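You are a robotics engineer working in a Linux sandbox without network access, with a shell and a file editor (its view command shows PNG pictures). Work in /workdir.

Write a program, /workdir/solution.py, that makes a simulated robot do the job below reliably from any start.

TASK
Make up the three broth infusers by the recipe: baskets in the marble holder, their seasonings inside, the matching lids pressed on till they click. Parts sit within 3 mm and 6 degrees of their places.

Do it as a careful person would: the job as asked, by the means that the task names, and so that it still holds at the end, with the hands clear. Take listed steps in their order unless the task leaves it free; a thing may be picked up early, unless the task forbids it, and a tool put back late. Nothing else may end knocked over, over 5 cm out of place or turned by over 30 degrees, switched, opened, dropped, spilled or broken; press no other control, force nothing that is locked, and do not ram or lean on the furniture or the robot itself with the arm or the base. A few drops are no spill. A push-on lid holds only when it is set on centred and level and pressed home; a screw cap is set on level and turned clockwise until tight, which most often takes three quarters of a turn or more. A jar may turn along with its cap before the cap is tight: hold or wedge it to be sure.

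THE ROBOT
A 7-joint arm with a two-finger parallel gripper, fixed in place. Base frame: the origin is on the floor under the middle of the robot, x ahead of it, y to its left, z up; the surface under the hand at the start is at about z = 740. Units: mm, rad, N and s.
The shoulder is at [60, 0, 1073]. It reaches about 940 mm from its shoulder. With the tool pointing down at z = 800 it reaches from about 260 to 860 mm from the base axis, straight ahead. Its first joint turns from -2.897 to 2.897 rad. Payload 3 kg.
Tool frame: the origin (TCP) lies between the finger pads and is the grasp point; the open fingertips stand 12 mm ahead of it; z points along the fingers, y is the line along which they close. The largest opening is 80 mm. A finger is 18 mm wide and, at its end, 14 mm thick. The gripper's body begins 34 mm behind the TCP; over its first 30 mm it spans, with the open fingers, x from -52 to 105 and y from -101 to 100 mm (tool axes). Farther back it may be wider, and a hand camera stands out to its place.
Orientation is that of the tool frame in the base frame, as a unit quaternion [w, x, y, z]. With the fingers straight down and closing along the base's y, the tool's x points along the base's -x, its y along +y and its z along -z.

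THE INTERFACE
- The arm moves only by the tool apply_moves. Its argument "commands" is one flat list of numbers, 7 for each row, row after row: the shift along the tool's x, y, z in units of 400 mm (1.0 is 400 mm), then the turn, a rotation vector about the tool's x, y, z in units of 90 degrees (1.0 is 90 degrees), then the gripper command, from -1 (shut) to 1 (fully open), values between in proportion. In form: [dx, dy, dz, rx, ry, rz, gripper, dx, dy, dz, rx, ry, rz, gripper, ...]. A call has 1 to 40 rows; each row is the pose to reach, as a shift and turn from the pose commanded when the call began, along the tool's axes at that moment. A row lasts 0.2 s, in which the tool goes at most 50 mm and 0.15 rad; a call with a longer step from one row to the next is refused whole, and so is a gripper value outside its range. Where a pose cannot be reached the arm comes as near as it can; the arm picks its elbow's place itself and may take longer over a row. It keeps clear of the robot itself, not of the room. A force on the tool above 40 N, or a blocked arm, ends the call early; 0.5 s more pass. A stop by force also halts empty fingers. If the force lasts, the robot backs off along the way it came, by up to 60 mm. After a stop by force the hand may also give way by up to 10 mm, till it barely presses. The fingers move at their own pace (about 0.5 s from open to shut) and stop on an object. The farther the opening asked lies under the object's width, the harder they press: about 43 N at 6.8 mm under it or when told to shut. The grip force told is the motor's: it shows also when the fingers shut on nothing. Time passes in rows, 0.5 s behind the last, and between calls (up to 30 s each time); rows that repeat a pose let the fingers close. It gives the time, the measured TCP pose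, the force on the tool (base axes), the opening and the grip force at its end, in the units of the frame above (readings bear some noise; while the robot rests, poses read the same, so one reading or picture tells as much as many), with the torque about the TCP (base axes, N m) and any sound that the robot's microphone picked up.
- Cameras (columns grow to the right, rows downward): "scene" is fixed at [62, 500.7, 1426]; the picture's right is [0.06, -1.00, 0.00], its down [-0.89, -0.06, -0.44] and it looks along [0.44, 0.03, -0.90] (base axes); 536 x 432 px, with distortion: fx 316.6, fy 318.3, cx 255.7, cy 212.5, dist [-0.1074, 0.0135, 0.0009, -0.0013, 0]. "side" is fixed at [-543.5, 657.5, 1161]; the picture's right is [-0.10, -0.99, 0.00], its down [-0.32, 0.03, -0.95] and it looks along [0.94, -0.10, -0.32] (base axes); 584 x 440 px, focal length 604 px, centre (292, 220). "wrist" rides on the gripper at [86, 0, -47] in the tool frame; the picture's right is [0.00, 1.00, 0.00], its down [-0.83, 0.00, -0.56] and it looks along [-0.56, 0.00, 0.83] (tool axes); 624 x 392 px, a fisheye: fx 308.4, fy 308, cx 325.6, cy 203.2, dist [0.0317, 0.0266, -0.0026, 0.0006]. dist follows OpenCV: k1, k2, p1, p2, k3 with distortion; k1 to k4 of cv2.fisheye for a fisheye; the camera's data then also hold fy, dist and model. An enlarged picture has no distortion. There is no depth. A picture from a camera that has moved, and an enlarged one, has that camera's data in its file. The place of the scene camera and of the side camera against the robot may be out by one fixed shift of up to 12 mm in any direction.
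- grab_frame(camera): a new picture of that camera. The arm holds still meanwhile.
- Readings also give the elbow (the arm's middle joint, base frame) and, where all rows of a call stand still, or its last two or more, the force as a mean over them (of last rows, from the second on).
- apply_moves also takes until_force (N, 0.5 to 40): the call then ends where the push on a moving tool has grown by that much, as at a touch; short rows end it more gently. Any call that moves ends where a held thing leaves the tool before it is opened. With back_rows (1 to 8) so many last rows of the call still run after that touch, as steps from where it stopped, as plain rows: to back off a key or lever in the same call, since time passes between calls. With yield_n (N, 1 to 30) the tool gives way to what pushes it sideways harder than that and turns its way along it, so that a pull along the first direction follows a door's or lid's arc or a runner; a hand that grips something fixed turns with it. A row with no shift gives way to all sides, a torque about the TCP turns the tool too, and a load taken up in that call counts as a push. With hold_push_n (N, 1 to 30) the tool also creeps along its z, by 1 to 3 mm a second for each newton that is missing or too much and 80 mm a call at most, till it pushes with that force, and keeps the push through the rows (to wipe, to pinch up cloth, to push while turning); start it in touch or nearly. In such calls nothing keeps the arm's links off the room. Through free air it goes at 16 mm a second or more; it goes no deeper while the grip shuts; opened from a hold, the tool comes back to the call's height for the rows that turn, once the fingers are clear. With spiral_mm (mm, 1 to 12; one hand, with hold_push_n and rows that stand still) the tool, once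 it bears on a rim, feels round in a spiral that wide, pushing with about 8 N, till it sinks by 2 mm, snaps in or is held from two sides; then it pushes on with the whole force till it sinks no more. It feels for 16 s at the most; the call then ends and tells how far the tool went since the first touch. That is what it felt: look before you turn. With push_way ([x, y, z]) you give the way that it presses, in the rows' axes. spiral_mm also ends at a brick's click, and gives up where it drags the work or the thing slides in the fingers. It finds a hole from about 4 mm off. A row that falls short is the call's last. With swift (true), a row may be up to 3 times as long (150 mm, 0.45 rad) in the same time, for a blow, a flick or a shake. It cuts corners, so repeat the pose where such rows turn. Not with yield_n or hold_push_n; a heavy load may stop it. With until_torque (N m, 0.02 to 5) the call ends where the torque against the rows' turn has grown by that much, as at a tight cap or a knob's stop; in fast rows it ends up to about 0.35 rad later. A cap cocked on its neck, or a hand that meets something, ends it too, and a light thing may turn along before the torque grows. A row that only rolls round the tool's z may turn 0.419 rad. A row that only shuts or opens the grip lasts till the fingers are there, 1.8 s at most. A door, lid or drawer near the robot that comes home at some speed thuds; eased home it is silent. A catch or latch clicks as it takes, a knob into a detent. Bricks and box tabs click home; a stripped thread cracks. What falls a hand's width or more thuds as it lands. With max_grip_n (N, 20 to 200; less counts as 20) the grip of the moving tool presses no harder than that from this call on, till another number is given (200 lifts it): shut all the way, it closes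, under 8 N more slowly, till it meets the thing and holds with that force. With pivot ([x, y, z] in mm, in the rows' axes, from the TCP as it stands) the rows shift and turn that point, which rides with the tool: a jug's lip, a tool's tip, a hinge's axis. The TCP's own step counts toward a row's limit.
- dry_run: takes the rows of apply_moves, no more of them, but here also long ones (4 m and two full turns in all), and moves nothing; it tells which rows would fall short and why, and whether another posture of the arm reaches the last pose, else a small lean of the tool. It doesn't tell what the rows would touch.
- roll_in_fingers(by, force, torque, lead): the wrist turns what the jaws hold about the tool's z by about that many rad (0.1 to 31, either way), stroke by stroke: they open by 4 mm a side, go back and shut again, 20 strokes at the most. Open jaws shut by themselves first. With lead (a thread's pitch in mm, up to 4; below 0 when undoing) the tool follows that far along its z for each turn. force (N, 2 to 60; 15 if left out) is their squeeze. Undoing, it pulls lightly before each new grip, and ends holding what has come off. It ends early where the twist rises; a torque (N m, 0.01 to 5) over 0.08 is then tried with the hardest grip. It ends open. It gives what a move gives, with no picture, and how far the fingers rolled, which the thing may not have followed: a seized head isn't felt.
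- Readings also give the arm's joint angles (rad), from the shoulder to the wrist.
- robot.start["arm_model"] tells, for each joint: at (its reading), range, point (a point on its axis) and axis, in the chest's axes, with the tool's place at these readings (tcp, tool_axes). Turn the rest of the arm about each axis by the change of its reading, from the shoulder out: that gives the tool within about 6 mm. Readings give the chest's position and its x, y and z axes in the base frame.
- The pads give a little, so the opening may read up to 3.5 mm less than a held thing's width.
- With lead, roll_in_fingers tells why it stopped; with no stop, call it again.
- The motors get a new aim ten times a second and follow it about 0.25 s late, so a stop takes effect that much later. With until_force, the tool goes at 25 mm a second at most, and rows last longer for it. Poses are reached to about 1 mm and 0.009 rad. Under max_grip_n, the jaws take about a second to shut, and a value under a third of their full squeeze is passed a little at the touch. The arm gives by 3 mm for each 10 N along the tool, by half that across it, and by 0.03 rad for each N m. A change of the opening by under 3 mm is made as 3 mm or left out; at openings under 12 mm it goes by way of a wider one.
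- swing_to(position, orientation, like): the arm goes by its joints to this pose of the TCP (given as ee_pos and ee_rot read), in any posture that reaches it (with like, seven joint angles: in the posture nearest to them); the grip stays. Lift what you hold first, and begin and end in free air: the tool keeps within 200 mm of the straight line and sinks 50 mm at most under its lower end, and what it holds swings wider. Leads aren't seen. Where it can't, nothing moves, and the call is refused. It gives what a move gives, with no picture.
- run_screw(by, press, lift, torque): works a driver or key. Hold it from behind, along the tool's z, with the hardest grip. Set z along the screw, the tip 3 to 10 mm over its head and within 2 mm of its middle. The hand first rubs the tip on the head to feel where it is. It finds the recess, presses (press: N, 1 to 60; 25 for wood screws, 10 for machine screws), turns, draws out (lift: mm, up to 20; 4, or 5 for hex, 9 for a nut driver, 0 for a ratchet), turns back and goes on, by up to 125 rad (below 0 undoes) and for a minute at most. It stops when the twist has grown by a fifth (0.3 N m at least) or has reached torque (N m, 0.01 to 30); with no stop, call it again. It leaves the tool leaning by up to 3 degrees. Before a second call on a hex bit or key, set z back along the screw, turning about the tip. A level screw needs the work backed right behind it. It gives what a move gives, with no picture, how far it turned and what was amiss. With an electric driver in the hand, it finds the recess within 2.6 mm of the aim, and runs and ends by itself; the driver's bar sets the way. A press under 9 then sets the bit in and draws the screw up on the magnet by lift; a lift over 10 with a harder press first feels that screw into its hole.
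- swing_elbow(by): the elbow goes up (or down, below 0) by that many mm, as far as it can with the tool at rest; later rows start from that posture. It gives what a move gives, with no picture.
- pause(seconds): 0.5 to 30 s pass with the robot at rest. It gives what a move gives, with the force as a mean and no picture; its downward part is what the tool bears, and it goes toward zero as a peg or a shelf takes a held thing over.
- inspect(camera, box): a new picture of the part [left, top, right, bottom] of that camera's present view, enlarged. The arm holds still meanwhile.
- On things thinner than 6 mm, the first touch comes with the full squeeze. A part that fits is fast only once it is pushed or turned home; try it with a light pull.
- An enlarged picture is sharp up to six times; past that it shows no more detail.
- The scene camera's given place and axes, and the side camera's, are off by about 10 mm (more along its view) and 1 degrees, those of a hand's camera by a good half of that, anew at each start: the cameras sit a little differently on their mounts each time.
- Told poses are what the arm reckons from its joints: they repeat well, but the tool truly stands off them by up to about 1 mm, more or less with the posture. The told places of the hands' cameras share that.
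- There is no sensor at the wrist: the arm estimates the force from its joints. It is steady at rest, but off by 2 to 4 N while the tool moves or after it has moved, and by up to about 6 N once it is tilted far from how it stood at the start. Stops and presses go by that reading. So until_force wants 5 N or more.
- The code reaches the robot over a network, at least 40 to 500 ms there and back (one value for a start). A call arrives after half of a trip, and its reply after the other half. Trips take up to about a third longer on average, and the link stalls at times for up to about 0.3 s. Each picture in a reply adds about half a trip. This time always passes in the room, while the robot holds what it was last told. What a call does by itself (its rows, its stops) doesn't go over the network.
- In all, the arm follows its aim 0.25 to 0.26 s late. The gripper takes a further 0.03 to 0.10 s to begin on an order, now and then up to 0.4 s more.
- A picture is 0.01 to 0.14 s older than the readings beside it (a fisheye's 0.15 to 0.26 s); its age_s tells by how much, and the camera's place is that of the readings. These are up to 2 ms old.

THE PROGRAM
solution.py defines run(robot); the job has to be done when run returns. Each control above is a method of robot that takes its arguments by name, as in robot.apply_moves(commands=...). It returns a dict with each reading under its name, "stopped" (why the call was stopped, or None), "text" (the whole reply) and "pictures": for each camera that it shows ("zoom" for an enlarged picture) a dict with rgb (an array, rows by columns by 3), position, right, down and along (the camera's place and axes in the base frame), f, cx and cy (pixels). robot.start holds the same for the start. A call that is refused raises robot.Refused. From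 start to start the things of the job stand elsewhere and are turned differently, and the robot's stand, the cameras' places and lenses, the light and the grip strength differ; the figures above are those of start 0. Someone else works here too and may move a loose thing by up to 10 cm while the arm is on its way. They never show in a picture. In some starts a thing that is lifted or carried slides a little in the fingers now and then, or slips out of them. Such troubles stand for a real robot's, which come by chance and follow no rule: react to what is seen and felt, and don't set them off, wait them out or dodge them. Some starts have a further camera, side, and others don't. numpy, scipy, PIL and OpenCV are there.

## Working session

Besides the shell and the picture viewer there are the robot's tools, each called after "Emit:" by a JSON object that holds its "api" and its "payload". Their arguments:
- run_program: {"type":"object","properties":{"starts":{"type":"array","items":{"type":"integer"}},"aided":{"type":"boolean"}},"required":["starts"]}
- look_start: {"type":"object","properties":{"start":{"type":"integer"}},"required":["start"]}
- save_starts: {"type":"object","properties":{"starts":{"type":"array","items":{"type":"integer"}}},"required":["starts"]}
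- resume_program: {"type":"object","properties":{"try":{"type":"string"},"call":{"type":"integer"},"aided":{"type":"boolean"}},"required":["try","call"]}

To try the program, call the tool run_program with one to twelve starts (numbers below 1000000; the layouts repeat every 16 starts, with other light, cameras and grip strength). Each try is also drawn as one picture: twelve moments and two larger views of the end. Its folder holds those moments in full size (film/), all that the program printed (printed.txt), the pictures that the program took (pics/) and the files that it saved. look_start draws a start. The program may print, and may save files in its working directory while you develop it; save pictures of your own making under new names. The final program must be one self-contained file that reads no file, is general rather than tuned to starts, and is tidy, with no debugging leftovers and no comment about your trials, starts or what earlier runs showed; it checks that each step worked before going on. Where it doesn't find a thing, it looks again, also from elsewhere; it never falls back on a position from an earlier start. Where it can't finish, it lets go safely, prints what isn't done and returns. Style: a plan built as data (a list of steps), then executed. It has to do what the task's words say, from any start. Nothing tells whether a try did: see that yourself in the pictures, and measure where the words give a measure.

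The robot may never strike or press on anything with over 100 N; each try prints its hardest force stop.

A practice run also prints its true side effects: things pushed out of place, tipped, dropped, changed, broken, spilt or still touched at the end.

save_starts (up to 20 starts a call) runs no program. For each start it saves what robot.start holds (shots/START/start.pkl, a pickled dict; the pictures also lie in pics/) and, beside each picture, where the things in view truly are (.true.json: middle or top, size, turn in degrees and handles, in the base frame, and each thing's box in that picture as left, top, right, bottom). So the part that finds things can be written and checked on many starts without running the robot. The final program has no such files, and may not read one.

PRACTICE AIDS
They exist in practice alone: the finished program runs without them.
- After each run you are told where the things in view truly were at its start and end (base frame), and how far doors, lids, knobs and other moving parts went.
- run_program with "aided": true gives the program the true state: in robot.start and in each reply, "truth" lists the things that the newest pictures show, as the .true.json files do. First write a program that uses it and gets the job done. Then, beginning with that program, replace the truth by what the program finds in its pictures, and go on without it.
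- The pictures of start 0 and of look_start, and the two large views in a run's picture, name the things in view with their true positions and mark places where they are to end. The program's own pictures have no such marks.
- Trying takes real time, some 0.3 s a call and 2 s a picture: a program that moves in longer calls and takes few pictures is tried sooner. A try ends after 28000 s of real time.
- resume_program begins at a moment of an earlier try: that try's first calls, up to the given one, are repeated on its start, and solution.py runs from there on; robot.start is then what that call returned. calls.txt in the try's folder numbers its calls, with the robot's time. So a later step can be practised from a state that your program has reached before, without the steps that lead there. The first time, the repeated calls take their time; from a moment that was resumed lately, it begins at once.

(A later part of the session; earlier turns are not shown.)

Emit:
{"api": "run_program", "payload": {"starts": [400,401,402,403,404,405,406,407]}}

```text
start 400: the program ran to its end; ended at 626 s after 282 calls; force stops 0; side effects: none; picture: runs/080_start400/film.png
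truly, at the start (base frame, mm): yellow infuser basket middle [595.0, 444.0, 767.0], turned -42.0 degrees; bouillon cube middle [227.0, 835.0, 759.0], turned -78.0 degrees; ginger chunk middle [205.0, 753.0, 760.0], turned -65.0 degrees; lime chunk middle [184.0, 671.0, 761.0], turned -52.0 degrees; spring onion chunk middle [72.0, 744.0, 760.0], turned -39.0 degrees; red infuser basket middle [674.0, 530.0, 767.0], turned -40.0 degrees; bouillon cube middle [257.0, 784.0, 759.0], turned -76.0 degrees; small peeled clove middle [123.0, 774.0, 760.0], turned -63.0 degrees; lemongrass chunk middle [132.0, 641.0, 759.0], turned -50.0 degrees; red cherry pepper middle [236.0, 701.0, 760.0], turned -37.0 degrees; green infuser basket middle [412.0, 410.0, 767.0], turned -74.0 degrees; bouillon cube middle [288.0, 732.0, 759.0], turned -74.0 degrees; carrot chunk middle [154.0, 723.0, 759.0], turned -61.0 degrees; mushroom cap middle [102.0, 692.0, 760.0], turned -48.0 degrees; small shallot middle [175.0, 805.0, 760.0], turned -85.0 degrees; yellow infuser lid middle [761.0, 466.0, 755.0], turned -21.0 degrees
truly, at the end (base frame, mm): yellow infuser basket middle [370.0, 657.0, 777.0], turned -42.0 degrees; bouillon cube middle [380.0, 655.0, 761.0], turned -143.0 degrees; ginger chunk middle [354.0, 657.0, 765.0], turned -80.0 degrees; lime chunk middle [368.0, 671.0, 760.0], turned 64.0 degrees; spring onion chunk middle [362.0, 641.0, 764.0], turned -51.0 degrees; red infuser basket middle [436.0, 592.0, 777.0], turned -40.0 degrees; bouillon cube middle [447.0, 592.0, 761.0], turned -54.0 degrees; small peeled clove middle [444.0, 608.0, 764.0], turned -46.0 degrees; lemongrass chunk middle [430.0, 600.0, 764.0], turned -163.0 degrees; red cherry pepper middle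 [422.0, 582.0, 762.0], turned -175.0 degrees; green infuser basket middle [501.0, 526.0, 777.0], turned -75.0 degrees; bouillon cube middle [512.0, 526.0, 761.0], turned -63.0 degrees; carrot chunk middle [503.0, 537.0, 777.0], turned -70.0 degrees; mushroom cap middle [497.0, 541.0, 762.0], turned 18.0 degrees; small shallot middle [486.0, 516.0, 762.0], turned -51.0 degrees; yellow infuser lid middle [370.0, 657.0, 813.0], turned -22.0 degrees

start 401: the program ran to its end; ended at 561 s after 293 calls; force stops 0; side effects: none; picture: runs/080_start401/film.png
truly, at the start (base frame, mm): yellow infuser basket middle [722.0, -82.0, 767.0], turned -88.0 degrees; bouillon cube middle [769.0, 485.0, 759.0], turned -104.0 degrees; ginger chunk middle [713.0, 422.0, 760.0], turned -91.0 degrees; lime chunk middle [657.0, 358.0, 761.0], turned -78.0 degrees; spring onion chunk middle [589.0, 474.0, 760.0], turned -65.0 degrees; red infuser basket middle [896.0, -90.0, 767.0], turned -75.0 degrees; bouillon cube middle [772.0, 425.0, 759.0], turned -102.0 degrees; small peeled clove middle [649.0, 478.0, 760.0], turned -89.0 degrees; lemongrass chunk middle [597.0, 354.0, 759.0], turned -76.0 degrees; red cherry pepper middle [716.0, 362.0, 760.0], turned -63.0 degrees; green infuser basket middle [545.0, -81.0, 767.0], turned -114.0 degrees; bouillon cube middle [776.0, 365.0, 759.0], turned -100.0 degrees; carrot chunk middle [653.0, 418.0, 759.0], turned -87.0 degrees; mushroom cap middle [593.0, 414.0, 760.0], turned -74.0 degrees; small shallot middle [709.0, 481.0, 760.0], turned -111.0 degrees; yellow infuser lid middle [838.0, -185.0, 755.0], turned -111.0 degrees
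truly, at the end (base frame, mm): yellow infuser basket middle [726.0, 202.0, 777.0], turned -92.0 degrees; bouillon cube middle [734.0, 194.0, 761.0], turned -85.0 degrees; ginger chunk middle [735.0, 189.0, 776.0], turned 30.0 degrees; lime chunk middle [734.0, 215.0, 761.0], turned -62.0 degrees; spring onion chunk middle [709.0, 196.0, 764.0], turned -93.0 degrees; red infuser basket middle [727.0, 110.0, 777.0], turned -119.0 degrees; bouillon cube middle [737.0, 100.0, 761.0], turned -110.0 degrees; small peeled clove middle [746.0, 114.0, 765.0], turned 18.0 degrees; lemongrass chunk middle [720.0, 118.0, 761.0], turned -3.0 degrees; red cherry pepper middle [718.0, 101.0, 763.0], turned -9.0 degrees; green infuser basket middle [726.0, 18.0, 777.0], turned -113.0 degrees; bouillon cube middle [734.0, 10.0, 761.0], turned -112.0 degrees; carrot chunk middle [723.0, 33.0, 768.0], turned -85.0 degrees; mushroom cap middle [739.0, 29.0, 763.0], turned -82.0 degrees; small shallot middle [709.0, 21.0, 762.0], turned -78.0 degrees; yellow infuser lid middle [726.0, 202.0, 813.0], turned -111.0 degrees
Could not seat the basket of the yellow infuser: stopped in row 4: the held thing left the tool; the commanded pose is now the measured one.

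start 402: the program ran to its end; ended at 584 s after 281 calls; force stops 0; side effects: none; picture: runs/080_start402/film.png
truly, at the start (base frame, mm): yellow infuser basket middle [723.0, -107.0, 767.0], turned -96.0 degrees; bouillon cube middle [765.0, 444.0, 759.0], turned -120.0 degrees; ginger chunk middle [694.0, 398.0, 760.0], turned -107.0 degrees; lime chunk middle [623.0, 351.0, 761.0], turned -94.0 degrees; spring onion chunk middle [589.0, 481.0, 760.0], turned -81.0 degrees; red infuser basket middle [917.0, -81.0, 767.0], turned -112.0 degrees; bouillon cube middle [752.0, 385.0, 759.0], turned -118.0 degrees; small peeled clove middle [647.0, 468.0, 760.0], turned -105.0 degrees; lemongrass chunk middle [564.0, 364.0, 759.0], turned -92.0 degrees; red cherry pepper middle [681.0, 339.0, 760.0], turned -79.0 degrees; green infuser basket middle [528.0, -55.0, 767.0], turned -95.0 degrees; bouillon cube middle [740.0, 326.0, 759.0], turned -116.0 degrees; carrot chunk middle [635.0, 410.0, 759.0], turned -103.0 degrees; mushroom cap middle [576.0, 422.0, 760.0], turned -90.0 degrees; small shallot middle [706.0, 456.0, 760.0], turned -127.0 degrees; yellow infuser lid middle [888.0, -169.0, 755.0], turned -87.0 degrees
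truly, at the end (base frame, mm): yellow infuser basket middle [726.0, 203.0, 777.0], turned -96.0 degrees; bouillon cube middle [732.0, 196.0, 761.0], turned -179.0 degrees; ginger chunk middle [737.0, 194.0, 777.0], turned -175.0 degrees; lime chunk middle [731.0, 218.0, 761.0], turned 34.0 degrees; spring onion chunk middle [709.0, 197.0, 764.0], turned -88.0 degrees; red infuser basket middle [727.0, 109.0, 777.0], turned -6.0 degrees; bouillon cube middle [735.0, 102.0, 761.0], turned -101.0 degrees; small peeled clove middle [744.0, 116.0, 765.0], turned 141.0 degrees; lemongrass chunk middle [726.0, 126.0, 762.0], turned 3.0 degrees; red cherry pepper middle [712.0, 98.0, 764.0], turned -95.0 degrees; green infuser basket middle [727.0, 18.0, 777.0], turned -95.0 degrees; bouillon cube middle [734.0, 10.0, 761.0], turned -100.0 degrees; carrot chunk middle [724.0, 33.0, 774.0], turned -102.0 degrees; mushroom cap middle [735.0, 31.0, 763.0], turned -71.0 degrees; small shallot middle [710.0, 24.0, 762.0], turned -108.0 degrees; yellow infuser lid middle [726.0, 203.0, 813.0], turned -86.0 degrees

start 403: the program ran to its end; ended at 637 s after 296 calls; force stops 0; side effects: none; picture: runs/080_start403/film.png
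truly, at the start (base frame, mm): yellow infuser basket middle [578.0, 454.0, 767.0], turned -47.0 degrees; bouillon cube middle [221.0, 836.0, 759.0], turned -69.0 degrees; ginger chunk middle [212.0, 752.0, 760.0], turned -56.0 degrees; lime chunk middle [203.0, 667.0, 761.0], turned -43.0 degrees; spring onion chunk middle [81.0, 723.0, 760.0], turned -30.0 degrees; red infuser basket middle [654.0, 502.0, 767.0], turned -58.0 degrees; bouillon cube middle [259.0, 789.0, 759.0], turned -67.0 degrees; small peeled clove middle [128.0, 761.0, 760.0], turned -54.0 degrees; lemongrass chunk middle [156.0, 630.0, 759.0], turned -41.0 degrees; red cherry pepper middle [249.0, 704.0, 760.0], turned -28.0 degrees; green infuser basket middle [410.0, 317.0, 767.0], turned -21.0 degrees; bouillon cube middle [296.0, 742.0, 759.0], turned -65.0 degrees; carrot chunk middle [165.0, 714.0, 759.0], turned -52.0 degrees; mushroom cap middle [118.0, 676.0, 760.0], turned -39.0 degrees; small shallot middle [174.0, 798.0, 760.0], turned -76.0 degrees; yellow infuser lid middle [756.0, 463.0, 755.0], turned -26.0 degrees
truly, at the end (base frame, mm): yellow infuser basket middle [370.0, 657.0, 777.0], turned -45.0 degrees; bouillon cube middle [384.0, 658.0, 761.0], turned -150.0 degrees; ginger chunk middle [366.0, 659.0, 773.0], turned -127.0 degrees; lime chunk middle [364.0, 668.0, 759.0], turned 13.0 degrees; spring onion chunk middle [361.0, 641.0, 764.0], turned -60.0 degrees; red infuser basket middle [436.0, 592.0, 777.0], turned -58.0 degrees; bouillon cube middle [446.0, 592.0, 761.0], turned -49.0 degrees; small peeled clove middle [437.0, 602.0, 775.0], turned -144.0 degrees; lemongrass chunk middle [425.0, 604.0, 762.0], turned 43.0 degrees; red cherry pepper middle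 [423.0, 582.0, 762.0], turned 178.0 degrees; green infuser basket middle [501.0, 525.0, 777.0], turned -19.0 degrees; bouillon cube middle [510.0, 524.0, 761.0], turned -66.0 degrees; carrot chunk middle [514.0, 526.0, 779.0], turned -141.0 degrees; mushroom cap middle [504.0, 543.0, 763.0], turned -33.0 degrees; small shallot middle [490.0, 525.0, 763.0], turned -45.0 degrees; yellow infuser lid middle [370.0, 657.0, 813.0], turned -26.0 degrees
Could not seat the basket of the green infuser: stopped in row 1: the held thing left the tool; the commanded pose is now the measured one.

start 404: the program ran to its end; ended at 625 s after 281 calls; force stops 0; side effects: none; picture: runs/080_start404/film.png
truly, at the start (base frame, mm): yellow infuser basket middle [586.0, 431.0, 767.0], turned -38.0 degrees; bouillon cube middle [240.0, 855.0, 759.0], turned -73.0 degrees; ginger chunk middle [225.0, 772.0, 760.0], turned -60.0 degrees; lime chunk middle [211.0, 688.0, 761.0], turned -47.0 degrees; spring onion chunk middle [93.0, 752.0, 760.0], turned -34.0 degrees; red infuser basket middle [638.0, 498.0, 767.0], turned -32.0 degrees; bouillon cube middle [275.0, 806.0, 759.0], turned -71.0 degrees; small peeled clove middle [142.0, 786.0, 760.0], turned -58.0 degrees; lemongrass chunk middle [162.0, 654.0, 759.0], turned -45.0 degrees; red cherry pepper middle [260.0, 723.0, 760.0], turned -32.0 degrees; green infuser basket middle [448.0, 330.0, 767.0], turned -23.0 degrees; bouillon cube middle [309.0, 757.0, 759.0], turned -69.0 degrees; carrot chunk middle [176.0, 737.0, 759.0], turned -56.0 degrees; mushroom cap middle [127.0, 703.0, 760.0], turned -43.0 degrees; small shallot middle [191.0, 821.0, 760.0], turned -80.0 degrees; yellow infuser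 lid middle [764.0, 447.0, 755.0], turned -31.0 degrees
truly, at the end (base frame, mm): yellow infuser basket middle [371.0, 657.0, 777.0], turned -38.0 degrees; bouillon cube middle [384.0, 659.0, 761.0], turned -153.0 degrees; ginger chunk middle [374.0, 675.0, 763.0], turned 153.0 degrees; lime chunk middle [363.0, 659.0, 763.0], turned -55.0 degrees; spring onion chunk middle [365.0, 640.0, 764.0], turned -58.0 degrees; red infuser basket middle [436.0, 592.0, 777.0], turned -33.0 degrees; bouillon cube middle [449.0, 595.0, 761.0], turned -47.0 degrees; small peeled clove middle [443.0, 609.0, 766.0], turned -108.0 degrees; lemongrass chunk middle [426.0, 601.0, 761.0], turned -173.0 degrees; red cherry pepper middle [421.0, 583.0, 762.0], turned 158.0 degrees; green infuser basket middle [500.0, 526.0, 777.0], turned -24.0 degrees; bouillon cube middle [514.0, 528.0, 761.0], turned -146.0 degrees; carrot chunk middle [500.0, 540.0, 764.0], turned -58.0 degrees; mushroom cap middle [482.0, 531.0, 764.0], turned 77.0 degrees; small shallot middle [500.0, 515.0, 762.0], turned -130.0 degrees; yellow infuser lid middle [371.0, 657.0, 813.0], turned -30.0 degrees

start 405: the program ran to its end; ended at 571 s after 282 calls; force stops 0; side effects: none; picture: runs/080_start405/film.png
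truly, at the start (base frame, mm): yellow infuser basket middle [561.0, 446.0, 767.0], turned -43.0 degrees; bouillon cube middle [186.0, 835.0, 759.0], turned -59.0 degrees; ginger chunk middle [192.0, 750.0, 760.0], turned -46.0 degrees; lime chunk middle [198.0, 666.0, 761.0], turned -33.0 degrees; spring onion chunk middle [68.0, 699.0, 760.0], turned -20.0 degrees; red infuser basket middle [651.0, 503.0, 767.0], turned -19.0 degrees; bouillon cube middle [231.0, 796.0, 759.0], turned -57.0 degrees; small peeled clove middle [108.0, 744.0, 760.0], turned -44.0 degrees; lemongrass chunk middle [159.0, 620.0, 759.0], turned -31.0 degrees; red cherry pepper middle [238.0, 711.0, 760.0], turned -18.0 degrees; green infuser basket middle [454.0, 385.0, 767.0], turned -16.0 degrees; bouillon cube middle [277.0, 756.0, 759.0], turned -55.0 degrees; carrot chunk middle [153.0, 705.0, 759.0], turned -42.0 degrees; mushroom cap middle [114.0, 660.0, 760.0], turned -29.0 degrees; small shallot middle [147.0, 789.0, 760.0], turned -66.0 degrees; yellow infuser lid middle [775.0, 513.0, 755.0], turned -64.0 degrees
truly, at the end (base frame, mm): yellow infuser basket middle [371.0, 656.0, 777.0], turned -43.0 degrees; bouillon cube middle [382.0, 656.0, 761.0], turned -98.0 degrees; ginger chunk middle [377.0, 672.0, 763.0], turned 3.0 degrees; lime chunk middle [360.0, 664.0, 763.0], turned -121.0 degrees; spring onion chunk middle [362.0, 640.0, 764.0], turned 5.0 degrees; red infuser basket middle [436.0, 591.0, 777.0], turned -18.0 degrees; bouillon cube middle [448.0, 593.0, 761.0], turned -51.0 degrees; small peeled clove middle [437.0, 602.0, 775.0], turned 48.0 degrees; lemongrass chunk middle [423.0, 603.0, 762.0], turned 48.0 degrees; red cherry pepper middle [433.0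, 583.0, 763.0], turned 54.0 degrees; green infuser basket middle [501.0, 527.0, 777.0], turned -15.0 degrees; bouillon cube middle [509.0, 527.0, 761.0], turned -68.0 degrees; carrot chunk middle [503.0, 542.0, 764.0], turned 21.0 degrees; mushroom cap middle [498.0, 511.0, 763.0], turned 71.0 degrees; small shallot middle [484.0, 533.0, 762.0], turned -122.0 degrees; yellow infuser lid middle [371.0, 656.0, 813.0], turned -78.0 degrees

start 406: the program ran to its end; ended at 636 s after 283 calls; force stops 0; side effects: none; picture: runs/080_start406/film.png
truly, at the start (base frame, mm): yellow infuser basket middle [581.0, 429.0, 767.0], turned -56.0 degrees; bouillon cube middle [222.0, 834.0, 759.0], turned -64.0 degrees; ginger chunk middle [221.0, 749.0, 760.0], turned -51.0 degrees; lime chunk middle [220.0, 664.0, 761.0], turned -38.0 degrees; spring onion chunk middle [93.0, 709.0, 760.0], turned -25.0 degrees; red infuser basket middle [660.0, 528.0, 767.0], turned -35.0 degrees; bouillon cube middle [264.0, 791.0, 759.0], turned -62.0 degrees; small peeled clove middle [136.0, 751.0, 760.0], turned -49.0 degrees; lemongrass chunk middle [176.0, 623.0, 759.0], turned -36.0 degrees; red cherry pepper middle [263.0, 706.0, 760.0], turned -23.0 degrees; green infuser basket middle [383.0, 414.0, 767.0], turned -50.0 degrees; bouillon cube middle [306.0, 748.0, 759.0], turned -60.0 degrees; carrot chunk middle [178.0, 707.0, 759.0], turned -47.0 degrees; mushroom cap middle [135.0, 666.0, 760.0], turned -34.0 degrees; small shallot middle [179.0, 792.0, 760.0], turned -71.0 degrees; yellow infuser lid middle [768.0, 494.0, 755.0], turned -35.0 degrees
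truly, at the end (base frame, mm): yellow infuser basket middle [370.0, 656.0, 777.0], turned -57.0 degrees; bouillon cube middle [388.0, 656.0, 761.0], turned -179.0 degrees; ginger chunk middle [370.0, 658.0, 771.0], turned -128.0 degrees; lime chunk middle [366.0, 669.0, 759.0], turned 16.0 degrees; spring onion chunk middle [362.0, 640.0, 764.0], turned -63.0 degrees; red infuser basket middle [436.0, 591.0, 777.0], turned -20.0 degrees; bouillon cube middle [450.0, 588.0, 761.0], turned -64.0 degrees; small peeled clove middle [433.0, 610.0, 763.0], turned -179.0 degrees; lemongrass chunk middle [427.0, 591.0, 761.0], turned 40.0 degrees; red cherry pepper middle [436.0, 577.0, 764.0], turned 9.0 degrees; green infuser basket middle [501.0, 526.0, 777.0], turned -50.0 degrees; bouillon cube middle [518.0, 527.0, 761.0], turned -80.0 degrees; carrot chunk middle [500.0, 522.0, 767.0], turned -34.0 degrees; mushroom cap middle [504.0, 542.0, 762.0], turned -52.0 degrees; small shallot middle [484.0, 519.0, 761.0], turned -78.0 degrees; yellow infuser lid middle [370.0, 656.0, 813.0], turned -35.0 degrees

start 407: the program ran to its end; ended at 539 s after 282 calls; force stops 0; side effects: none; picture: runs/080_start407/film.png
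truly, at the start (base frame, mm): yellow infuser basket middle [585.0, 428.0, 767.0], turned -44.0 degrees; bouillon cube middle [221.0, 829.0, 759.0], turned -69.0 degrees; ginger chunk middle [212.0, 745.0, 760.0], turned -56.0 degrees; lime chunk middle [204.0, 660.0, 761.0], turned -43.0 degrees; spring onion chunk middle [81.0, 715.0, 760.0], turned -30.0 degrees; red infuser basket middle [681.0, 537.0, 767.0], turned -35.0 degrees; bouillon cube middle [259.0, 782.0, 759.0], turned -67.0 degrees; small peeled clove middle [128.0, 753.0, 760.0], turned -54.0 degrees; lemongrass chunk middle [157.0, 622.0, 759.0], turned -41.0 degrees; red cherry pepper middle [250.0, 698.0, 760.0], turned -28.0 degrees; green infuser basket middle [433.0, 318.0, 767.0], turned -39.0 degrees; bouillon cube middle [297.0, 736.0, 759.0], turned -65.0 degrees; carrot chunk middle [166.0, 706.0, 759.0], turned -52.0 degrees; mushroom cap middle [119.0, 669.0, 760.0], turned -39.0 degrees; small shallot middle [174.0, 791.0, 760.0], turned -76.0 degrees; yellow infuser lid middle [739.0, 471.0, 755.0], turned -42.0 degrees
truly, at the end (base frame, mm): yellow infuser basket middle [370.0, 656.0, 777.0], turned -43.0 degrees; bouillon cube middle [379.0, 669.0, 761.0], turned -95.0 degrees; ginger chunk middle [369.0, 665.0, 776.0], turned -132.0 degrees; lime chunk middle [360.0, 659.0, 763.0], turned -26.0 degrees; spring onion chunk middle [372.0, 645.0, 762.0], turned 43.0 degrees; red infuser basket middle [436.0, 592.0, 777.0], turned -65.0 degrees; bouillon cube middle [447.0, 590.0, 761.0], turned -50.0 degrees; small peeled clove middle [438.0, 603.0, 773.0], turned -137.0 degrees; lemongrass chunk middle [424.0, 604.0, 761.0], turned 45.0 degrees; red cherry pepper middle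 [422.0, 581.0, 762.0], turned 175.0 degrees; green infuser basket middle [501.0, 526.0, 777.0], turned -38.0 degrees; bouillon cube middle [511.0, 526.0, 761.0], turned -70.0 degrees; carrot chunk middle [502.0, 541.0, 764.0], turned 21.0 degrees; mushroom cap middle [493.0, 509.0, 764.0], turned -24.0 degrees; small shallot middle [486.0, 529.0, 762.0], turned -66.0 degrees; yellow infuser lid middle [370.0, 656.0, 813.0], turned -42.0 degrees
```

```bash
cd /workdir && cat sheet.py && python sheet.py 080 v/a.png 400 401 402 403 404 405 406 407 && ls runs/080_start400 runs/080_start400/film
```

```text
import sys, glob
from PIL import Image, ImageDraw
run, out, starts = sys.argv[1], sys.argv[2], sys.argv[3:]
W,H=480,300
sheet=Image.new('RGB',(W*3,H*((len(starts)+2)//3)))
for k,s in enumerate(starts):
    im=Image.open(f'runs/{run}_start{s}/film.png').convert('RGB').crop((640,600,1280,1000)).resize((W,H),Image.LANCZOS)
    ImageDraw.Draw(im).text((6,H-14),s,fill=(255,255,255))
    sheet.paste(im,(k%3*W,k//3*H))
sheet.save(out)
runs/080_start400:
calls.txt
film
film.png
pics
printed.txt
solution.py

runs/080_start400/film:
00_0s.png
01_22s.png
02_59s.png
03_95s.png
04_123s.png
05_156s.png
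06_204s.png
07_253s.png
08_316s.png
09_418s.png
10_523s.png
11_626s.png
```

Emit:
{"api": "run_program", "payload": {"starts": [408,409,410,411,412,413,414,415]}}

```text
start 408: the program ran to its end; ended at 555 s after 292 calls; force stops 0; side effects: none; picture: runs/081_start408/film.png
truly, at the start (base frame, mm): yellow infuser basket middle [584.0, 434.0, 767.0], turned -51.0 degrees; bouillon cube middle [212.0, 840.0, 759.0], turned -59.0 degrees; ginger chunk middle [217.0, 756.0, 760.0], turned -46.0 degrees; lime chunk middle [223.0, 671.0, 761.0], turned -33.0 degrees; spring onion chunk middle [93.0, 705.0, 760.0], turned -20.0 degrees; red infuser basket middle [695.0, 565.0, 767.0], turned -41.0 degrees; bouillon cube middle [257.0, 800.0, 759.0], turned -57.0 degrees; small peeled clove middle [133.0, 750.0, 760.0], turned -44.0 degrees; lemongrass chunk middle [183.0, 626.0, 759.0], turned -31.0 degrees; red cherry pepper middle [262.0, 716.0, 760.0], turned -18.0 degrees; green infuser basket middle [369.0, 379.0, 767.0], turned -49.0 degrees; bouillon cube middle [302.0, 761.0, 759.0], turned -55.0 degrees; carrot chunk middle [178.0, 710.0, 759.0], turned -42.0 degrees; mushroom cap middle [138.0, 665.0, 760.0], turned -29.0 degrees; small shallot middle [172.0, 795.0, 760.0], turned -66.0 degrees; yellow infuser lid middle [756.0, 434.0, 755.0], turned -14.0 degrees
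truly, at the end (base frame, mm): yellow infuser basket middle [371.0, 657.0, 777.0], turned -51.0 degrees; bouillon cube middle [382.0, 656.0, 761.0], turned -134.0 degrees; ginger chunk middle [365.0, 672.0, 763.0], turned 33.0 degrees; lime chunk middle [357.0, 658.0, 763.0], turned -127.0 degrees; spring onion chunk middle [362.0, 641.0, 764.0], turned -38.0 degrees; red infuser basket middle [436.0, 591.0, 777.0], turned -69.0 degrees; bouillon cube middle [448.0, 592.0, 761.0], turned -54.0 degrees; small peeled clove middle [443.0, 606.0, 772.0], turned 35.0 degrees; lemongrass chunk middle [425.0, 604.0, 762.0], turned 40.0 degrees; red cherry pepper middle [421.0, 581.0, 762.0], turned 163.0 degrees; green infuser basket middle [501.0, 527.0, 777.0], turned -47.0 degrees; bouillon cube middle [512.0, 527.0, 761.0], turned -162.0 degrees; carrot chunk middle [510.0, 515.0, 778.0], turned 79.0 degrees; mushroom cap middle [495.0, 542.0, 764.0], turned -42.0 degrees; small shallot middle [485.0, 525.0, 763.0], turned -64.0 degrees; yellow infuser lid middle [371.0, 657.0, 813.0], turned -14.0 degrees
Could not seat the basket of the red infuser: stopped in row 4: the held thing left the tool; the commanded pose is now the measured one.

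start 409: the program ran to its end; ended at 543 s after 286 calls; force stops 0; side effects: none; picture: runs/081_start409/film.png
truly, at the start (base frame, mm): yellow infuser basket middle [580.0, 448.0, 767.0], turned -51.0 degrees; bouillon cube middle [204.0, 835.0, 759.0], turned -64.0 degrees; ginger chunk middle [203.0, 750.0, 760.0], turned -51.0 degrees; lime chunk middle [202.0, 665.0, 761.0], turned -38.0 degrees; spring onion chunk middle [75.0, 709.0, 760.0], turned -25.0 degrees; red infuser basket middle [623.0, 592.0, 767.0], turned -17.0 degrees; bouillon cube middle [246.0, 792.0, 759.0], turned -62.0 degrees; small peeled clove middle [118.0, 751.0, 760.0], turned -49.0 degrees; lemongrass chunk middle [159.0, 623.0, 759.0], turned -36.0 degrees; red cherry pepper middle [245.0, 707.0, 760.0], turned -23.0 degrees; green infuser basket middle [447.0, 313.0, 767.0], turned -10.0 degrees; bouillon cube middle [288.0, 749.0, 759.0], turned -60.0 degrees; carrot chunk middle [160.0, 708.0, 759.0], turned -47.0 degrees; mushroom cap middle [117.0, 666.0, 760.0], turned -34.0 degrees; small shallot middle [161.0, 793.0, 760.0], turned -71.0 degrees; yellow infuser lid middle [714.0, 466.0, 755.0], turned -74.0 degrees
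truly, at the end (base frame, mm): yellow infuser basket middle [370.0, 657.0, 777.0], turned -81.0 degrees; bouillon cube middle [386.0, 658.0, 761.0], turned -175.0 degrees; ginger chunk middle [370.0, 659.0, 772.0], turned -105.0 degrees; lime chunk middle [367.0, 670.0, 759.0], turned -1.0 degrees; spring onion chunk middle [360.0, 642.0, 764.0], turned -69.0 degrees; red infuser basket middle [435.0, 591.0, 777.0], turned -16.0 degrees; bouillon cube middle [435.0, 606.0, 761.0], turned -104.0 degrees; small peeled clove middle [434.0, 601.0, 777.0], turned -139.0 degrees; lemongrass chunk middle [417.0, 585.0, 764.0], turned -67.0 degrees; red cherry pepper middle [434.0, 581.0, 762.0], turned 38.0 degrees; green infuser basket middle [501.0, 527.0, 777.0], turned -9.0 degrees; bouillon cube middle [514.0, 528.0, 761.0], turned -75.0 degrees; carrot chunk middle [496.0, 543.0, 764.0], turned 19.0 degrees; mushroom cap middle [502.0, 510.0, 765.0], turned -5.0 degrees; small shallot middle [486.0, 522.0, 762.0], turned -43.0 degrees; yellow infuser lid middle [370.0, 657.0, 813.0], turned -74.0 degrees

start 410: the program ran to its end; ended at 791 s after 352 calls; force stops 0; side effects: none; picture: runs/081_start410/film.png
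truly, at the start (base frame, mm): yellow infuser basket middle [581.0, 457.0, 767.0], turned -50.0 degrees; bouillon cube middle [182.0, 838.0, 759.0], turned -59.0 degrees; ginger chunk middle [187.0, 753.0, 760.0], turned -46.0 degrees; lime chunk middle [192.0, 668.0, 761.0], turned -33.0 degrees; spring onion chunk middle [63.0, 702.0, 760.0], turned -20.0 degrees; red infuser basket middle [668.0, 590.0, 767.0], turned -25.0 degrees; bouillon cube middle [227.0, 798.0, 759.0], turned -57.0 degrees; small peeled clove middle [102.0, 747.0, 760.0], turned -44.0 degrees; lemongrass chunk middle [153.0, 623.0, 759.0], turned -31.0 degrees; red cherry pepper middle [232.0, 713.0, 760.0], turned -18.0 degrees; green infuser basket middle [406.0, 433.0, 767.0], turned -16.0 degrees; bouillon cube middle [272.0, 758.0, 759.0], turned -55.0 degrees; carrot chunk middle [147.0, 708.0, 759.0], turned -42.0 degrees; mushroom cap middle [108.0, 663.0, 760.0], turned -29.0 degrees; small shallot middle [142.0, 793.0, 760.0], turned -66.0 degrees; yellow infuser lid middle [712.0, 432.0, 755.0], turned -57.0 degrees
truly, at the end (base frame, mm): yellow infuser basket middle [371.0, 657.0, 777.0], turned -50.0 degrees; bouillon cube middle [382.0, 656.0, 761.0], turned -160.0 degrees; ginger chunk middle [376.0, 671.0, 767.0], turned -148.0 degrees; lime chunk middle [361.0, 665.0, 759.0], turned 77.0 degrees; spring onion chunk middle [363.0, 642.0, 764.0], turned -40.0 degrees; red infuser basket middle [436.0, 591.0, 777.0], turned -86.0 degrees; bouillon cube middle [447.0, 592.0, 761.0], turned -49.0 degrees; small peeled clove middle [435.0, 610.0, 762.0], turned 2.0 degrees; lemongrass chunk middle [426.0, 591.0, 761.0], turned 49.0 degrees; red cherry pepper middle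 [437.0, 576.0, 763.0], turned 18.0 degrees; green infuser basket middle [501.0, 527.0, 777.0], turned -8.0 degrees; bouillon cube middle [518.0, 526.0, 761.0], turned -92.0 degrees; carrot chunk middle [503.0, 543.0, 764.0], turned 0.0 degrees; mushroom cap middle [504.0, 510.0, 764.0], turned 48.0 degrees; small shallot middle [484.0, 525.0, 762.0], turned -113.0 degrees; yellow infuser lid middle [371.0, 657.0, 813.0], turned -57.0 degrees
Could not seat the basket of the green infuser: stopped in row 4: the held thing left the tool; the commanded pose is now the measured one.
Could not seat the basket of the red infuser: the basket does not go into its well.

start 411: the program ran to its end; ended at 621 s after 286 calls; force stops 0; side effects: none; picture: runs/081_start411/film.png
truly, at the start (base frame, mm): yellow infuser basket middle [575.0, 439.0, 767.0], turned -27.0 degrees; bouillon cube middle [130.0, 827.0, 759.0], turned -46.0 degrees; ginger chunk middle [155.0, 746.0, 760.0], turned -33.0 degrees; lime chunk middle [180.0, 665.0, 761.0], turned -20.0 degrees; spring onion chunk middle [45.0, 668.0, 760.0], turned -7.0 degrees; red infuser basket middle [673.0, 613.0, 767.0], turned -27.0 degrees; bouillon cube middle [183.0, 799.0, 759.0], turned -44.0 degrees; small peeled clove middle [74.0, 721.0, 760.0], turned -31.0 degrees; lemongrass chunk middle [151.0, 612.0, 759.0], turned -18.0 degrees; red cherry pepper middle [208.0, 718.0, 760.0], turned -5.0 degrees; green infuser basket middle [430.0, 389.0, 767.0], turned -28.0 degrees; bouillon cube middle [236.0, 770.0, 759.0], turned -42.0 degrees; carrot chunk middle [127.0, 693.0, 759.0], turned -29.0 degrees; mushroom cap middle [98.0, 640.0, 760.0], turned -16.0 degrees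; small shallot middle [102.0, 774.0, 760.0], turned -53.0 degrees; yellow infuser lid middle [749.0, 475.0, 755.0], turned -29.0 degrees
truly, at the end (base frame, mm): yellow infuser basket middle [371.0, 656.0, 777.0], turned -12.0 degrees; bouillon cube middle [380.0, 656.0, 761.0], turned -121.0 degrees; ginger chunk middle [374.0, 671.0, 776.0], turned -127.0 degrees; lime chunk middle [358.0, 666.0, 763.0], turned -90.0 degrees; spring onion chunk middle [360.0, 642.0, 764.0], turned -58.0 degrees; red infuser basket middle [436.0, 592.0, 777.0], turned -134.0 degrees; bouillon cube middle [451.0, 595.0, 761.0], turned -25.0 degrees; small peeled clove middle [441.0, 608.0, 764.0], turned -129.0 degrees; lemongrass chunk middle [422.0, 598.0, 762.0], turned 50.0 degrees; red cherry pepper middle [437.0, 579.0, 763.0], turned 39.0 degrees; green infuser basket middle [501.0, 527.0, 777.0], turned -26.0 degrees; bouillon cube middle [512.0, 527.0, 761.0], turned -39.0 degrees; carrot chunk middle [503.0, 541.0, 773.0], turned -52.0 degrees; mushroom cap middle [486.0, 537.0, 766.0], turned 25.0 degrees; small shallot middle [502.0, 511.0, 763.0], turned 143.0 degrees; yellow infuser lid middle [371.0, 656.0, 813.0], turned -28.0 degrees

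start 412: the program ran to its end; ended at 593 s after 280 calls; force stops 0; side effects: none; picture: runs/081_start412/film.png
truly, at the start (base frame, mm): yellow infuser basket middle [566.0, 451.0, 767.0], turned -43.0 degrees; bouillon cube middle [163.0, 839.0, 759.0], turned -59.0 degrees; ginger chunk middle [170.0, 755.0, 760.0], turned -46.0 degrees; lime chunk middle [176.0, 670.0, 761.0], turned -33.0 degrees; spring onion chunk middle [46.0, 703.0, 760.0], turned -20.0 degrees; red infuser basket middle [703.0, 563.0, 767.0], turned -51.0 degrees; bouillon cube middle [209.0, 800.0, 759.0], turned -57.0 degrees; small peeled clove middle [85.0, 748.0, 760.0], turned -44.0 degrees; lemongrass chunk middle [137.0, 624.0, 759.0], turned -31.0 degrees; red cherry pepper middle [215.0, 715.0, 760.0], turned -18.0 degrees; green infuser basket middle [458.0, 362.0, 767.0], turned -62.0 degrees; bouillon cube middle [254.0, 761.0, 759.0], turned -55.0 degrees; carrot chunk middle [130.0, 709.0, 759.0], turned -42.0 degrees; mushroom cap middle [91.0, 663.0, 760.0], turned -29.0 degrees; small shallot middle [124.0, 793.0, 760.0], turned -66.0 degrees; yellow infuser lid middle [763.0, 468.0, 755.0], turned -12.0 degrees
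truly, at the end (base frame, mm): yellow infuser basket middle [370.0, 657.0, 777.0], turned -37.0 degrees; bouillon cube middle [380.0, 656.0, 761.0], turned -133.0 degrees; ginger chunk middle [385.0, 649.0, 776.0], turned -121.0 degrees; lime chunk middle [365.0, 670.0, 759.0], turned 21.0 degrees; spring onion chunk middle [366.0, 640.0, 764.0], turned -43.0 degrees; red infuser basket middle [436.0, 592.0, 777.0], turned -80.0 degrees; bouillon cube middle [447.0, 592.0, 761.0], turned -53.0 degrees; small peeled clove middle [447.0, 593.0, 776.0], turned 74.0 degrees; lemongrass chunk middle [430.0, 607.0, 765.0], turned -7.0 degrees; red cherry pepper middle [421.0, 585.0, 761.0], turned 166.0 degrees; green infuser basket middle [501.0, 527.0, 777.0], turned -62.0 degrees; bouillon cube middle [514.0, 527.0, 761.0], turned -54.0 degrees; carrot chunk middle [503.0, 543.0, 764.0], turned -11.0 degrees; mushroom cap middle [484.0, 528.0, 763.0], turned 125.0 degrees; small shallot middle [502.0, 510.0, 763.0], turned -132.0 degrees; yellow infuser lid middle [370.0, 657.0, 813.0], turned -8.0 degrees

start 413: the program ran to its end; ended at 557 s after 286 calls; force stops 0; side effects: none; picture: runs/081_start413/film.png
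truly, at the start (base frame, mm): yellow infuser basket middle [568.0, 440.0, 767.0], turned -42.0 degrees; bouillon cube middle [226.0, 854.0, 759.0], turned -78.0 degrees; ginger chunk middle [205.0, 772.0, 760.0], turned -65.0 degrees; lime chunk middle [183.0, 690.0, 761.0], turned -52.0 degrees; spring onion chunk middle [71.0, 763.0, 760.0], turned -39.0 degrees; red infuser basket middle [637.0, 488.0, 767.0], turned -52.0 degrees; bouillon cube middle [256.0, 802.0, 759.0], turned -76.0 degrees; small peeled clove middle [123.0, 793.0, 760.0], turned -63.0 degrees; lemongrass chunk middle [131.0, 659.0, 759.0], turned -50.0 degrees; red cherry pepper middle [235.0, 720.0, 760.0], turned -37.0 degrees; green infuser basket middle [527.0, 373.0, 767.0], turned -44.0 degrees; bouillon cube middle [287.0, 750.0, 759.0], turned -74.0 degrees; carrot chunk middle [153.0, 741.0, 759.0], turned -61.0 degrees; mushroom cap middle [101.0, 711.0, 760.0], turned -48.0 degrees; small shallot middle [174.0, 823.0, 760.0], turned -85.0 degrees; yellow infuser lid middle [741.0, 555.0, 755.0], turned -65.0 degrees
truly, at the end (base frame, mm): yellow infuser basket middle [371.0, 656.0, 777.0], turned -42.0 degrees; bouillon cube middle [388.0, 660.0, 761.0], turned -169.0 degrees; ginger chunk middle [372.0, 657.0, 773.0], turned -131.0 degrees; lime chunk middle [369.0, 668.0, 761.0], turned 50.0 degrees; spring onion chunk middle [363.0, 640.0, 764.0], turned -58.0 degrees; red infuser basket middle [435.0, 591.0, 777.0], turned -53.0 degrees; bouillon cube middle [449.0, 591.0, 761.0], turned -48.0 degrees; small peeled clove middle [434.0, 598.0, 762.0], turned -133.0 degrees; lemongrass chunk middle [418.0, 592.0, 761.0], turned -95.0 degrees; red cherry pepper middle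 [434.0, 581.0, 763.0], turned 50.0 degrees; green infuser basket middle [501.0, 526.0, 777.0], turned -44.0 degrees; bouillon cube middle [513.0, 527.0, 761.0], turned -63.0 degrees; carrot chunk middle [501.0, 512.0, 764.0], turned 49.0 degrees; mushroom cap middle [496.0, 544.0, 764.0], turned 12.0 degrees; small shallot middle [488.0, 524.0, 763.0], turned -119.0 degrees; yellow infuser lid middle [371.0, 656.0, 813.0], turned -154.0 degrees

start 414: the program ran to its end; ended at 577 s after 290 calls; force stops 0; side effects: none; picture: runs/081_start414/film.png
truly, at the start (base frame, mm): yellow infuser basket middle [728.0, -88.0, 767.0], turned -110.0 degrees; bouillon cube middle [769.0, 481.0, 759.0], turned -111.0 degrees; ginger chunk middle [706.0, 424.0, 760.0], turned -98.0 degrees; lime chunk middle [643.0, 367.0, 761.0], turned -85.0 degrees; spring onion chunk middle [589.0, 490.0, 760.0], turned -72.0 degrees; red infuser basket middle [814.0, -97.0, 767.0], turned -87.0 degrees; bouillon cube middle [766.0, 421.0, 759.0], turned -109.0 degrees; small peeled clove middle [649.0, 487.0, 760.0], turned -96.0 degrees; lemongrass chunk middle [583.0, 371.0, 759.0], turned -83.0 degrees; red cherry pepper middle [702.0, 364.0, 760.0], turned -70.0 degrees; green infuser basket middle [526.0, -6.0, 767.0], turned -100.0 degrees; bouillon cube middle [762.0, 361.0, 759.0], turned -107.0 degrees; carrot chunk middle [646.0, 427.0, 759.0], turned -94.0 degrees; mushroom cap middle [586.0, 431.0, 760.0], turned -81.0 degrees; small shallot middle [709.0, 484.0, 760.0], turned -118.0 degrees; yellow infuser lid middle [905.0, -110.0, 755.0], turned -82.0 degrees
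truly, at the end (base frame, mm): yellow infuser basket middle [726.0, 201.0, 777.0], turned -109.0 degrees; bouillon cube middle [733.0, 191.0, 761.0], turned -77.0 degrees; ginger chunk middle [726.0, 204.0, 774.0], turned -172.0 degrees; lime chunk middle [733.0, 213.0, 759.0], turned -15.0 degrees; spring onion chunk middle [709.0, 197.0, 764.0], turned -115.0 degrees; red infuser basket middle [727.0, 110.0, 777.0], turned -87.0 degrees; bouillon cube middle [734.0, 102.0, 761.0], turned -111.0 degrees; small peeled clove middle [743.0, 119.0, 763.0], turned 125.0 degrees; lemongrass chunk middle [728.0, 127.0, 765.0], turned -32.0 degrees; red cherry pepper middle [712.0, 119.0, 762.0], turned 105.0 degrees; green infuser basket middle [727.0, 18.0, 777.0], turned -100.0 degrees; bouillon cube middle [738.0, 9.0, 761.0], turned -114.0 degrees; carrot chunk middle [731.0, 33.0, 764.0], turned 175.0 degrees; mushroom cap middle [720.0, 10.0, 764.0], turned 72.0 degrees; small shallot middle [711.0, 28.0, 762.0], turned -123.0 degrees; yellow infuser lid middle [726.0, 201.0, 813.0], turned 7.0 degrees

start 415: the program ran to its end; ended at 552 s after 281 calls; force stops 0; side effects: none; picture: runs/081_start415/film.png
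truly, at the start (base frame, mm): yellow infuser basket middle [716.0, -92.0, 767.0], turned -78.0 degrees; bouillon cube middle [785.0, 449.0, 759.0], turned -103.0 degrees; ginger chunk middle [730.0, 385.0, 760.0], turned -90.0 degrees; lime chunk middle [675.0, 320.0, 761.0], turned -77.0 degrees; spring onion chunk middle [606.0, 435.0, 760.0], turned -64.0 degrees; red infuser basket middle [864.0, -63.0, 767.0], turned -117.0 degrees; bouillon cube middle [790.0, 389.0, 759.0], turned -101.0 degrees; small peeled clove middle [665.0, 439.0, 760.0], turned -88.0 degrees; lemongrass chunk middle [615.0, 315.0, 759.0], turned -75.0 degrees; red cherry pepper middle [735.0, 325.0, 760.0], turned -62.0 degrees; green infuser basket middle [556.0, -85.0, 767.0], turned -96.0 degrees; bouillon cube middle [795.0, 330.0, 759.0], turned -99.0 degrees; carrot chunk middle [670.0, 380.0, 759.0], turned -86.0 degrees; mushroom cap middle [611.0, 375.0, 760.0], turned -73.0 degrees; small shallot middle [725.0, 444.0, 760.0], turned -110.0 degrees; yellow infuser lid middle [843.0, -212.0, 755.0], turned -67.0 degrees
truly, at the end (base frame, mm): yellow infuser basket middle [726.0, 202.0, 777.0], turned -77.0 degrees; bouillon cube middle [733.0, 196.0, 761.0], turned -159.0 degrees; ginger chunk middle [738.0, 214.0, 763.0], turned 150.0 degrees; lime chunk middle [720.0, 215.0, 763.0], turned 178.0 degrees; spring onion chunk middle [709.0, 197.0, 764.0], turned -119.0 degrees; red infuser basket middle [727.0, 109.0, 777.0], turned -102.0 degrees; bouillon cube middle [734.0, 101.0, 761.0], turned -98.0 degrees; small peeled clove middle [729.0, 103.0, 776.0], turned -34.0 degrees; lemongrass chunk middle [737.0, 125.0, 765.0], turned 36.0 degrees; red cherry pepper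 middle [710.0, 115.0, 762.0], turned 112.0 degrees; green infuser basket middle [727.0, 18.0, 777.0], turned -96.0 degrees; bouillon cube middle [733.0, 10.0, 761.0], turned -97.0 degrees; carrot chunk middle [734.0, 27.0, 761.0], turned -85.0 degrees; mushroom cap middle [713.0, 24.0, 762.0], turned -66.0 degrees; small shallot middle [713.0, 6.0, 763.0], turned 155.0 degrees; yellow infuser lid middle [726.0, 202.0, 813.0], turned -67.0 degrees
```

```bash
cd /workdir; cmp solution.py runs/081_start415/solution.py && cmp solution.py runs/080_start400/solution.py && echo same; python sheet.py 080 v/a.png 400 401 402 403 404 405 406 407; python sheet.py 081 v/b.png 408 409 410 411 412 413 414 415; for d in runs/080_start4* runs/081_start4*; do echo "$d: $(cat $d/printed.txt | tr '\n' '|')"; done; sed -n 1,130p runs/081_start410/calls.txt | cut -c1-170
```

```text
same
runs/080_start400: 
runs/080_start401: Could not seat the basket of the yellow infuser: stopped in row 4: the held thing left the tool; the commanded pose is now the measured one.|
runs/080_start402: 
runs/080_start403: Could not seat the basket of the green infuser: stopped in row 1: the held thing left the tool; the commanded pose is now the measured one.|
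runs/080_start404: 
runs/080_start405: 
runs/080_start406: 
runs/080_start407: 
runs/081_start408: Could not seat the basket of the red infuser: stopped in row 4: the held thing left the tool; the commanded pose is now the measured one.|
runs/081_start409: 
runs/081_start410: Could not seat the basket of the green infuser: stopped in row 4: the held thing left the tool; the commanded pose is now the measured one.|Could not seat the basket of the red infuser: the basket does not go into its well.|
runs/081_start411: 
runs/081_start412: 
runs/081_start413: 
runs/081_start414: 
runs/081_start415: 
1 0.9 s apply_moves
2 3.1 s apply_moves
3 3.4 s grab_frame
4 8.8 s apply_moves
5 9.1 s grab_frame
6 13.4 s apply_moves
7 13.7 s grab_frame
8 17.8 s apply_moves
9 18.1 s grab_frame
10 22.1 s apply_moves
11 22.4 s grab_frame
12 26.9 s apply_moves
13 27.2 s grab_frame
14 31.2 s apply_moves
15 31.5 s grab_frame
16 35.4 s apply_moves
17 35.7 s grab_frame
18 43.4 s swing_elbow
19 46.3 s apply_moves
20 46.6 s grab_frame
21 50.1 s apply_moves
22 50.4 s grab_frame
23 55.7 s apply_moves
24 56.0 s grab_frame
25 58.7 s swing_elbow
26 61.4 s apply_moves
27 61.7 s grab_frame
28 64.6 s swing_elbow
29 68.7 s apply_moves
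30 69.0 s grab_frame
31 71.2 s apply_moves
32 74.5 s apply_moves
33 76.2 s apply_moves
34 77.8 s apply_moves
35 79.5 s apply_moves
36 80.9 s apply_moves
37 81.9 s apply_moves
38 84.8 s apply_moves
39 85.2 s grab_frame
40 87.9 s apply_moves
41 88.2 s grab_frame
42 92.0 s apply_moves
43 92.3 s grab_frame
44 94.8 s apply_moves
45 95.2 s grab_frame
46 97.7 s apply_moves
47 98.0 s grab_frame
48 105.7 s apply_moves
49 110.6 s apply_moves
50 112.3 s apply_moves
51 113.9 s apply_moves
52 119.0 s apply_moves
53 120.8 s apply_moves
54 123.8 s apply_moves
55 125.3 s apply_moves
56 126.7 s apply_moves
57 128.5 s swing_elbow
58 131.1 s apply_moves
59 131.7 s grab_frame
60 134.0 s apply_moves
61 137.2 s apply_moves
62 139.0 s apply_moves
63 140.7 s apply_moves
64 145.3 s apply_moves
65 145.7 s grab_frame
66 147.5 s apply_moves
67 149.6 s apply_moves
68 156.6 s apply_moves
69 158.0 s apply_moves
70 159.6 s apply_moves
71 161.9 s apply_moves
72 162.2 s grab_frame
73 167.6 s apply_moves
74 167.9 s grab_frame
75 170.2 s apply_moves
76 173.3 s apply_moves
77 175.0 s apply_moves
78 176.8 s apply_moves
79 184.8 s apply_moves
80 185.1 s grab_frame
81 187.0 s apply_moves
82 188.7 s apply_moves
83 191.9 s apply_moves
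84 193.7 s apply_moves
85 195.8 s apply_moves
86 196.1 s grab_frame
87 197.9 s apply_moves
88 200.7 s apply_moves
89 218.2 s apply_moves
90 220.0 s apply_moves
91 222.1 s apply_moves
92 222.4 s grab_frame
93 224.2 s apply_moves
94 225.9 s apply_moves
95 229.2 s apply_moves
96 231.2 s apply_moves
97 232.5 s apply_moves
98 237.7 s apply_moves
99 240.4 s apply_moves
100 241.8 s apply_moves
101 243.3 s apply_moves
102 244.3 s apply_moves
103 248.3 s apply_moves
104 248.6 s grab_frame
105 252.5 s apply_moves
106 252.8 s grab_frame
107 256.4 s apply_moves
108 256.8 s grab_frame
109 262.4 s apply_moves
110 264.3 s apply_moves
111 267.5 s apply_moves
112 269.2 s apply_moves
113 270.8 s apply_moves
114 282.3 s apply_moves
115 283.9 s apply_moves
116 286.8 s apply_moves
117 288.6 s apply_moves
118 290.2 s apply_moves
119 291.8 s swing_elbow
120 296.8 s apply_moves
121 297.2 s grab_frame
122 300.3 s apply_moves
123 300.7 s grab_frame
124 303.0 s apply_moves
125 306.1 s apply_moves
126 307.8 s apply_moves
127 309.4 s apply_moves
128 315.9 s apply_moves
129 316.2 s grab_frame
130 318.1 s apply_moves
```

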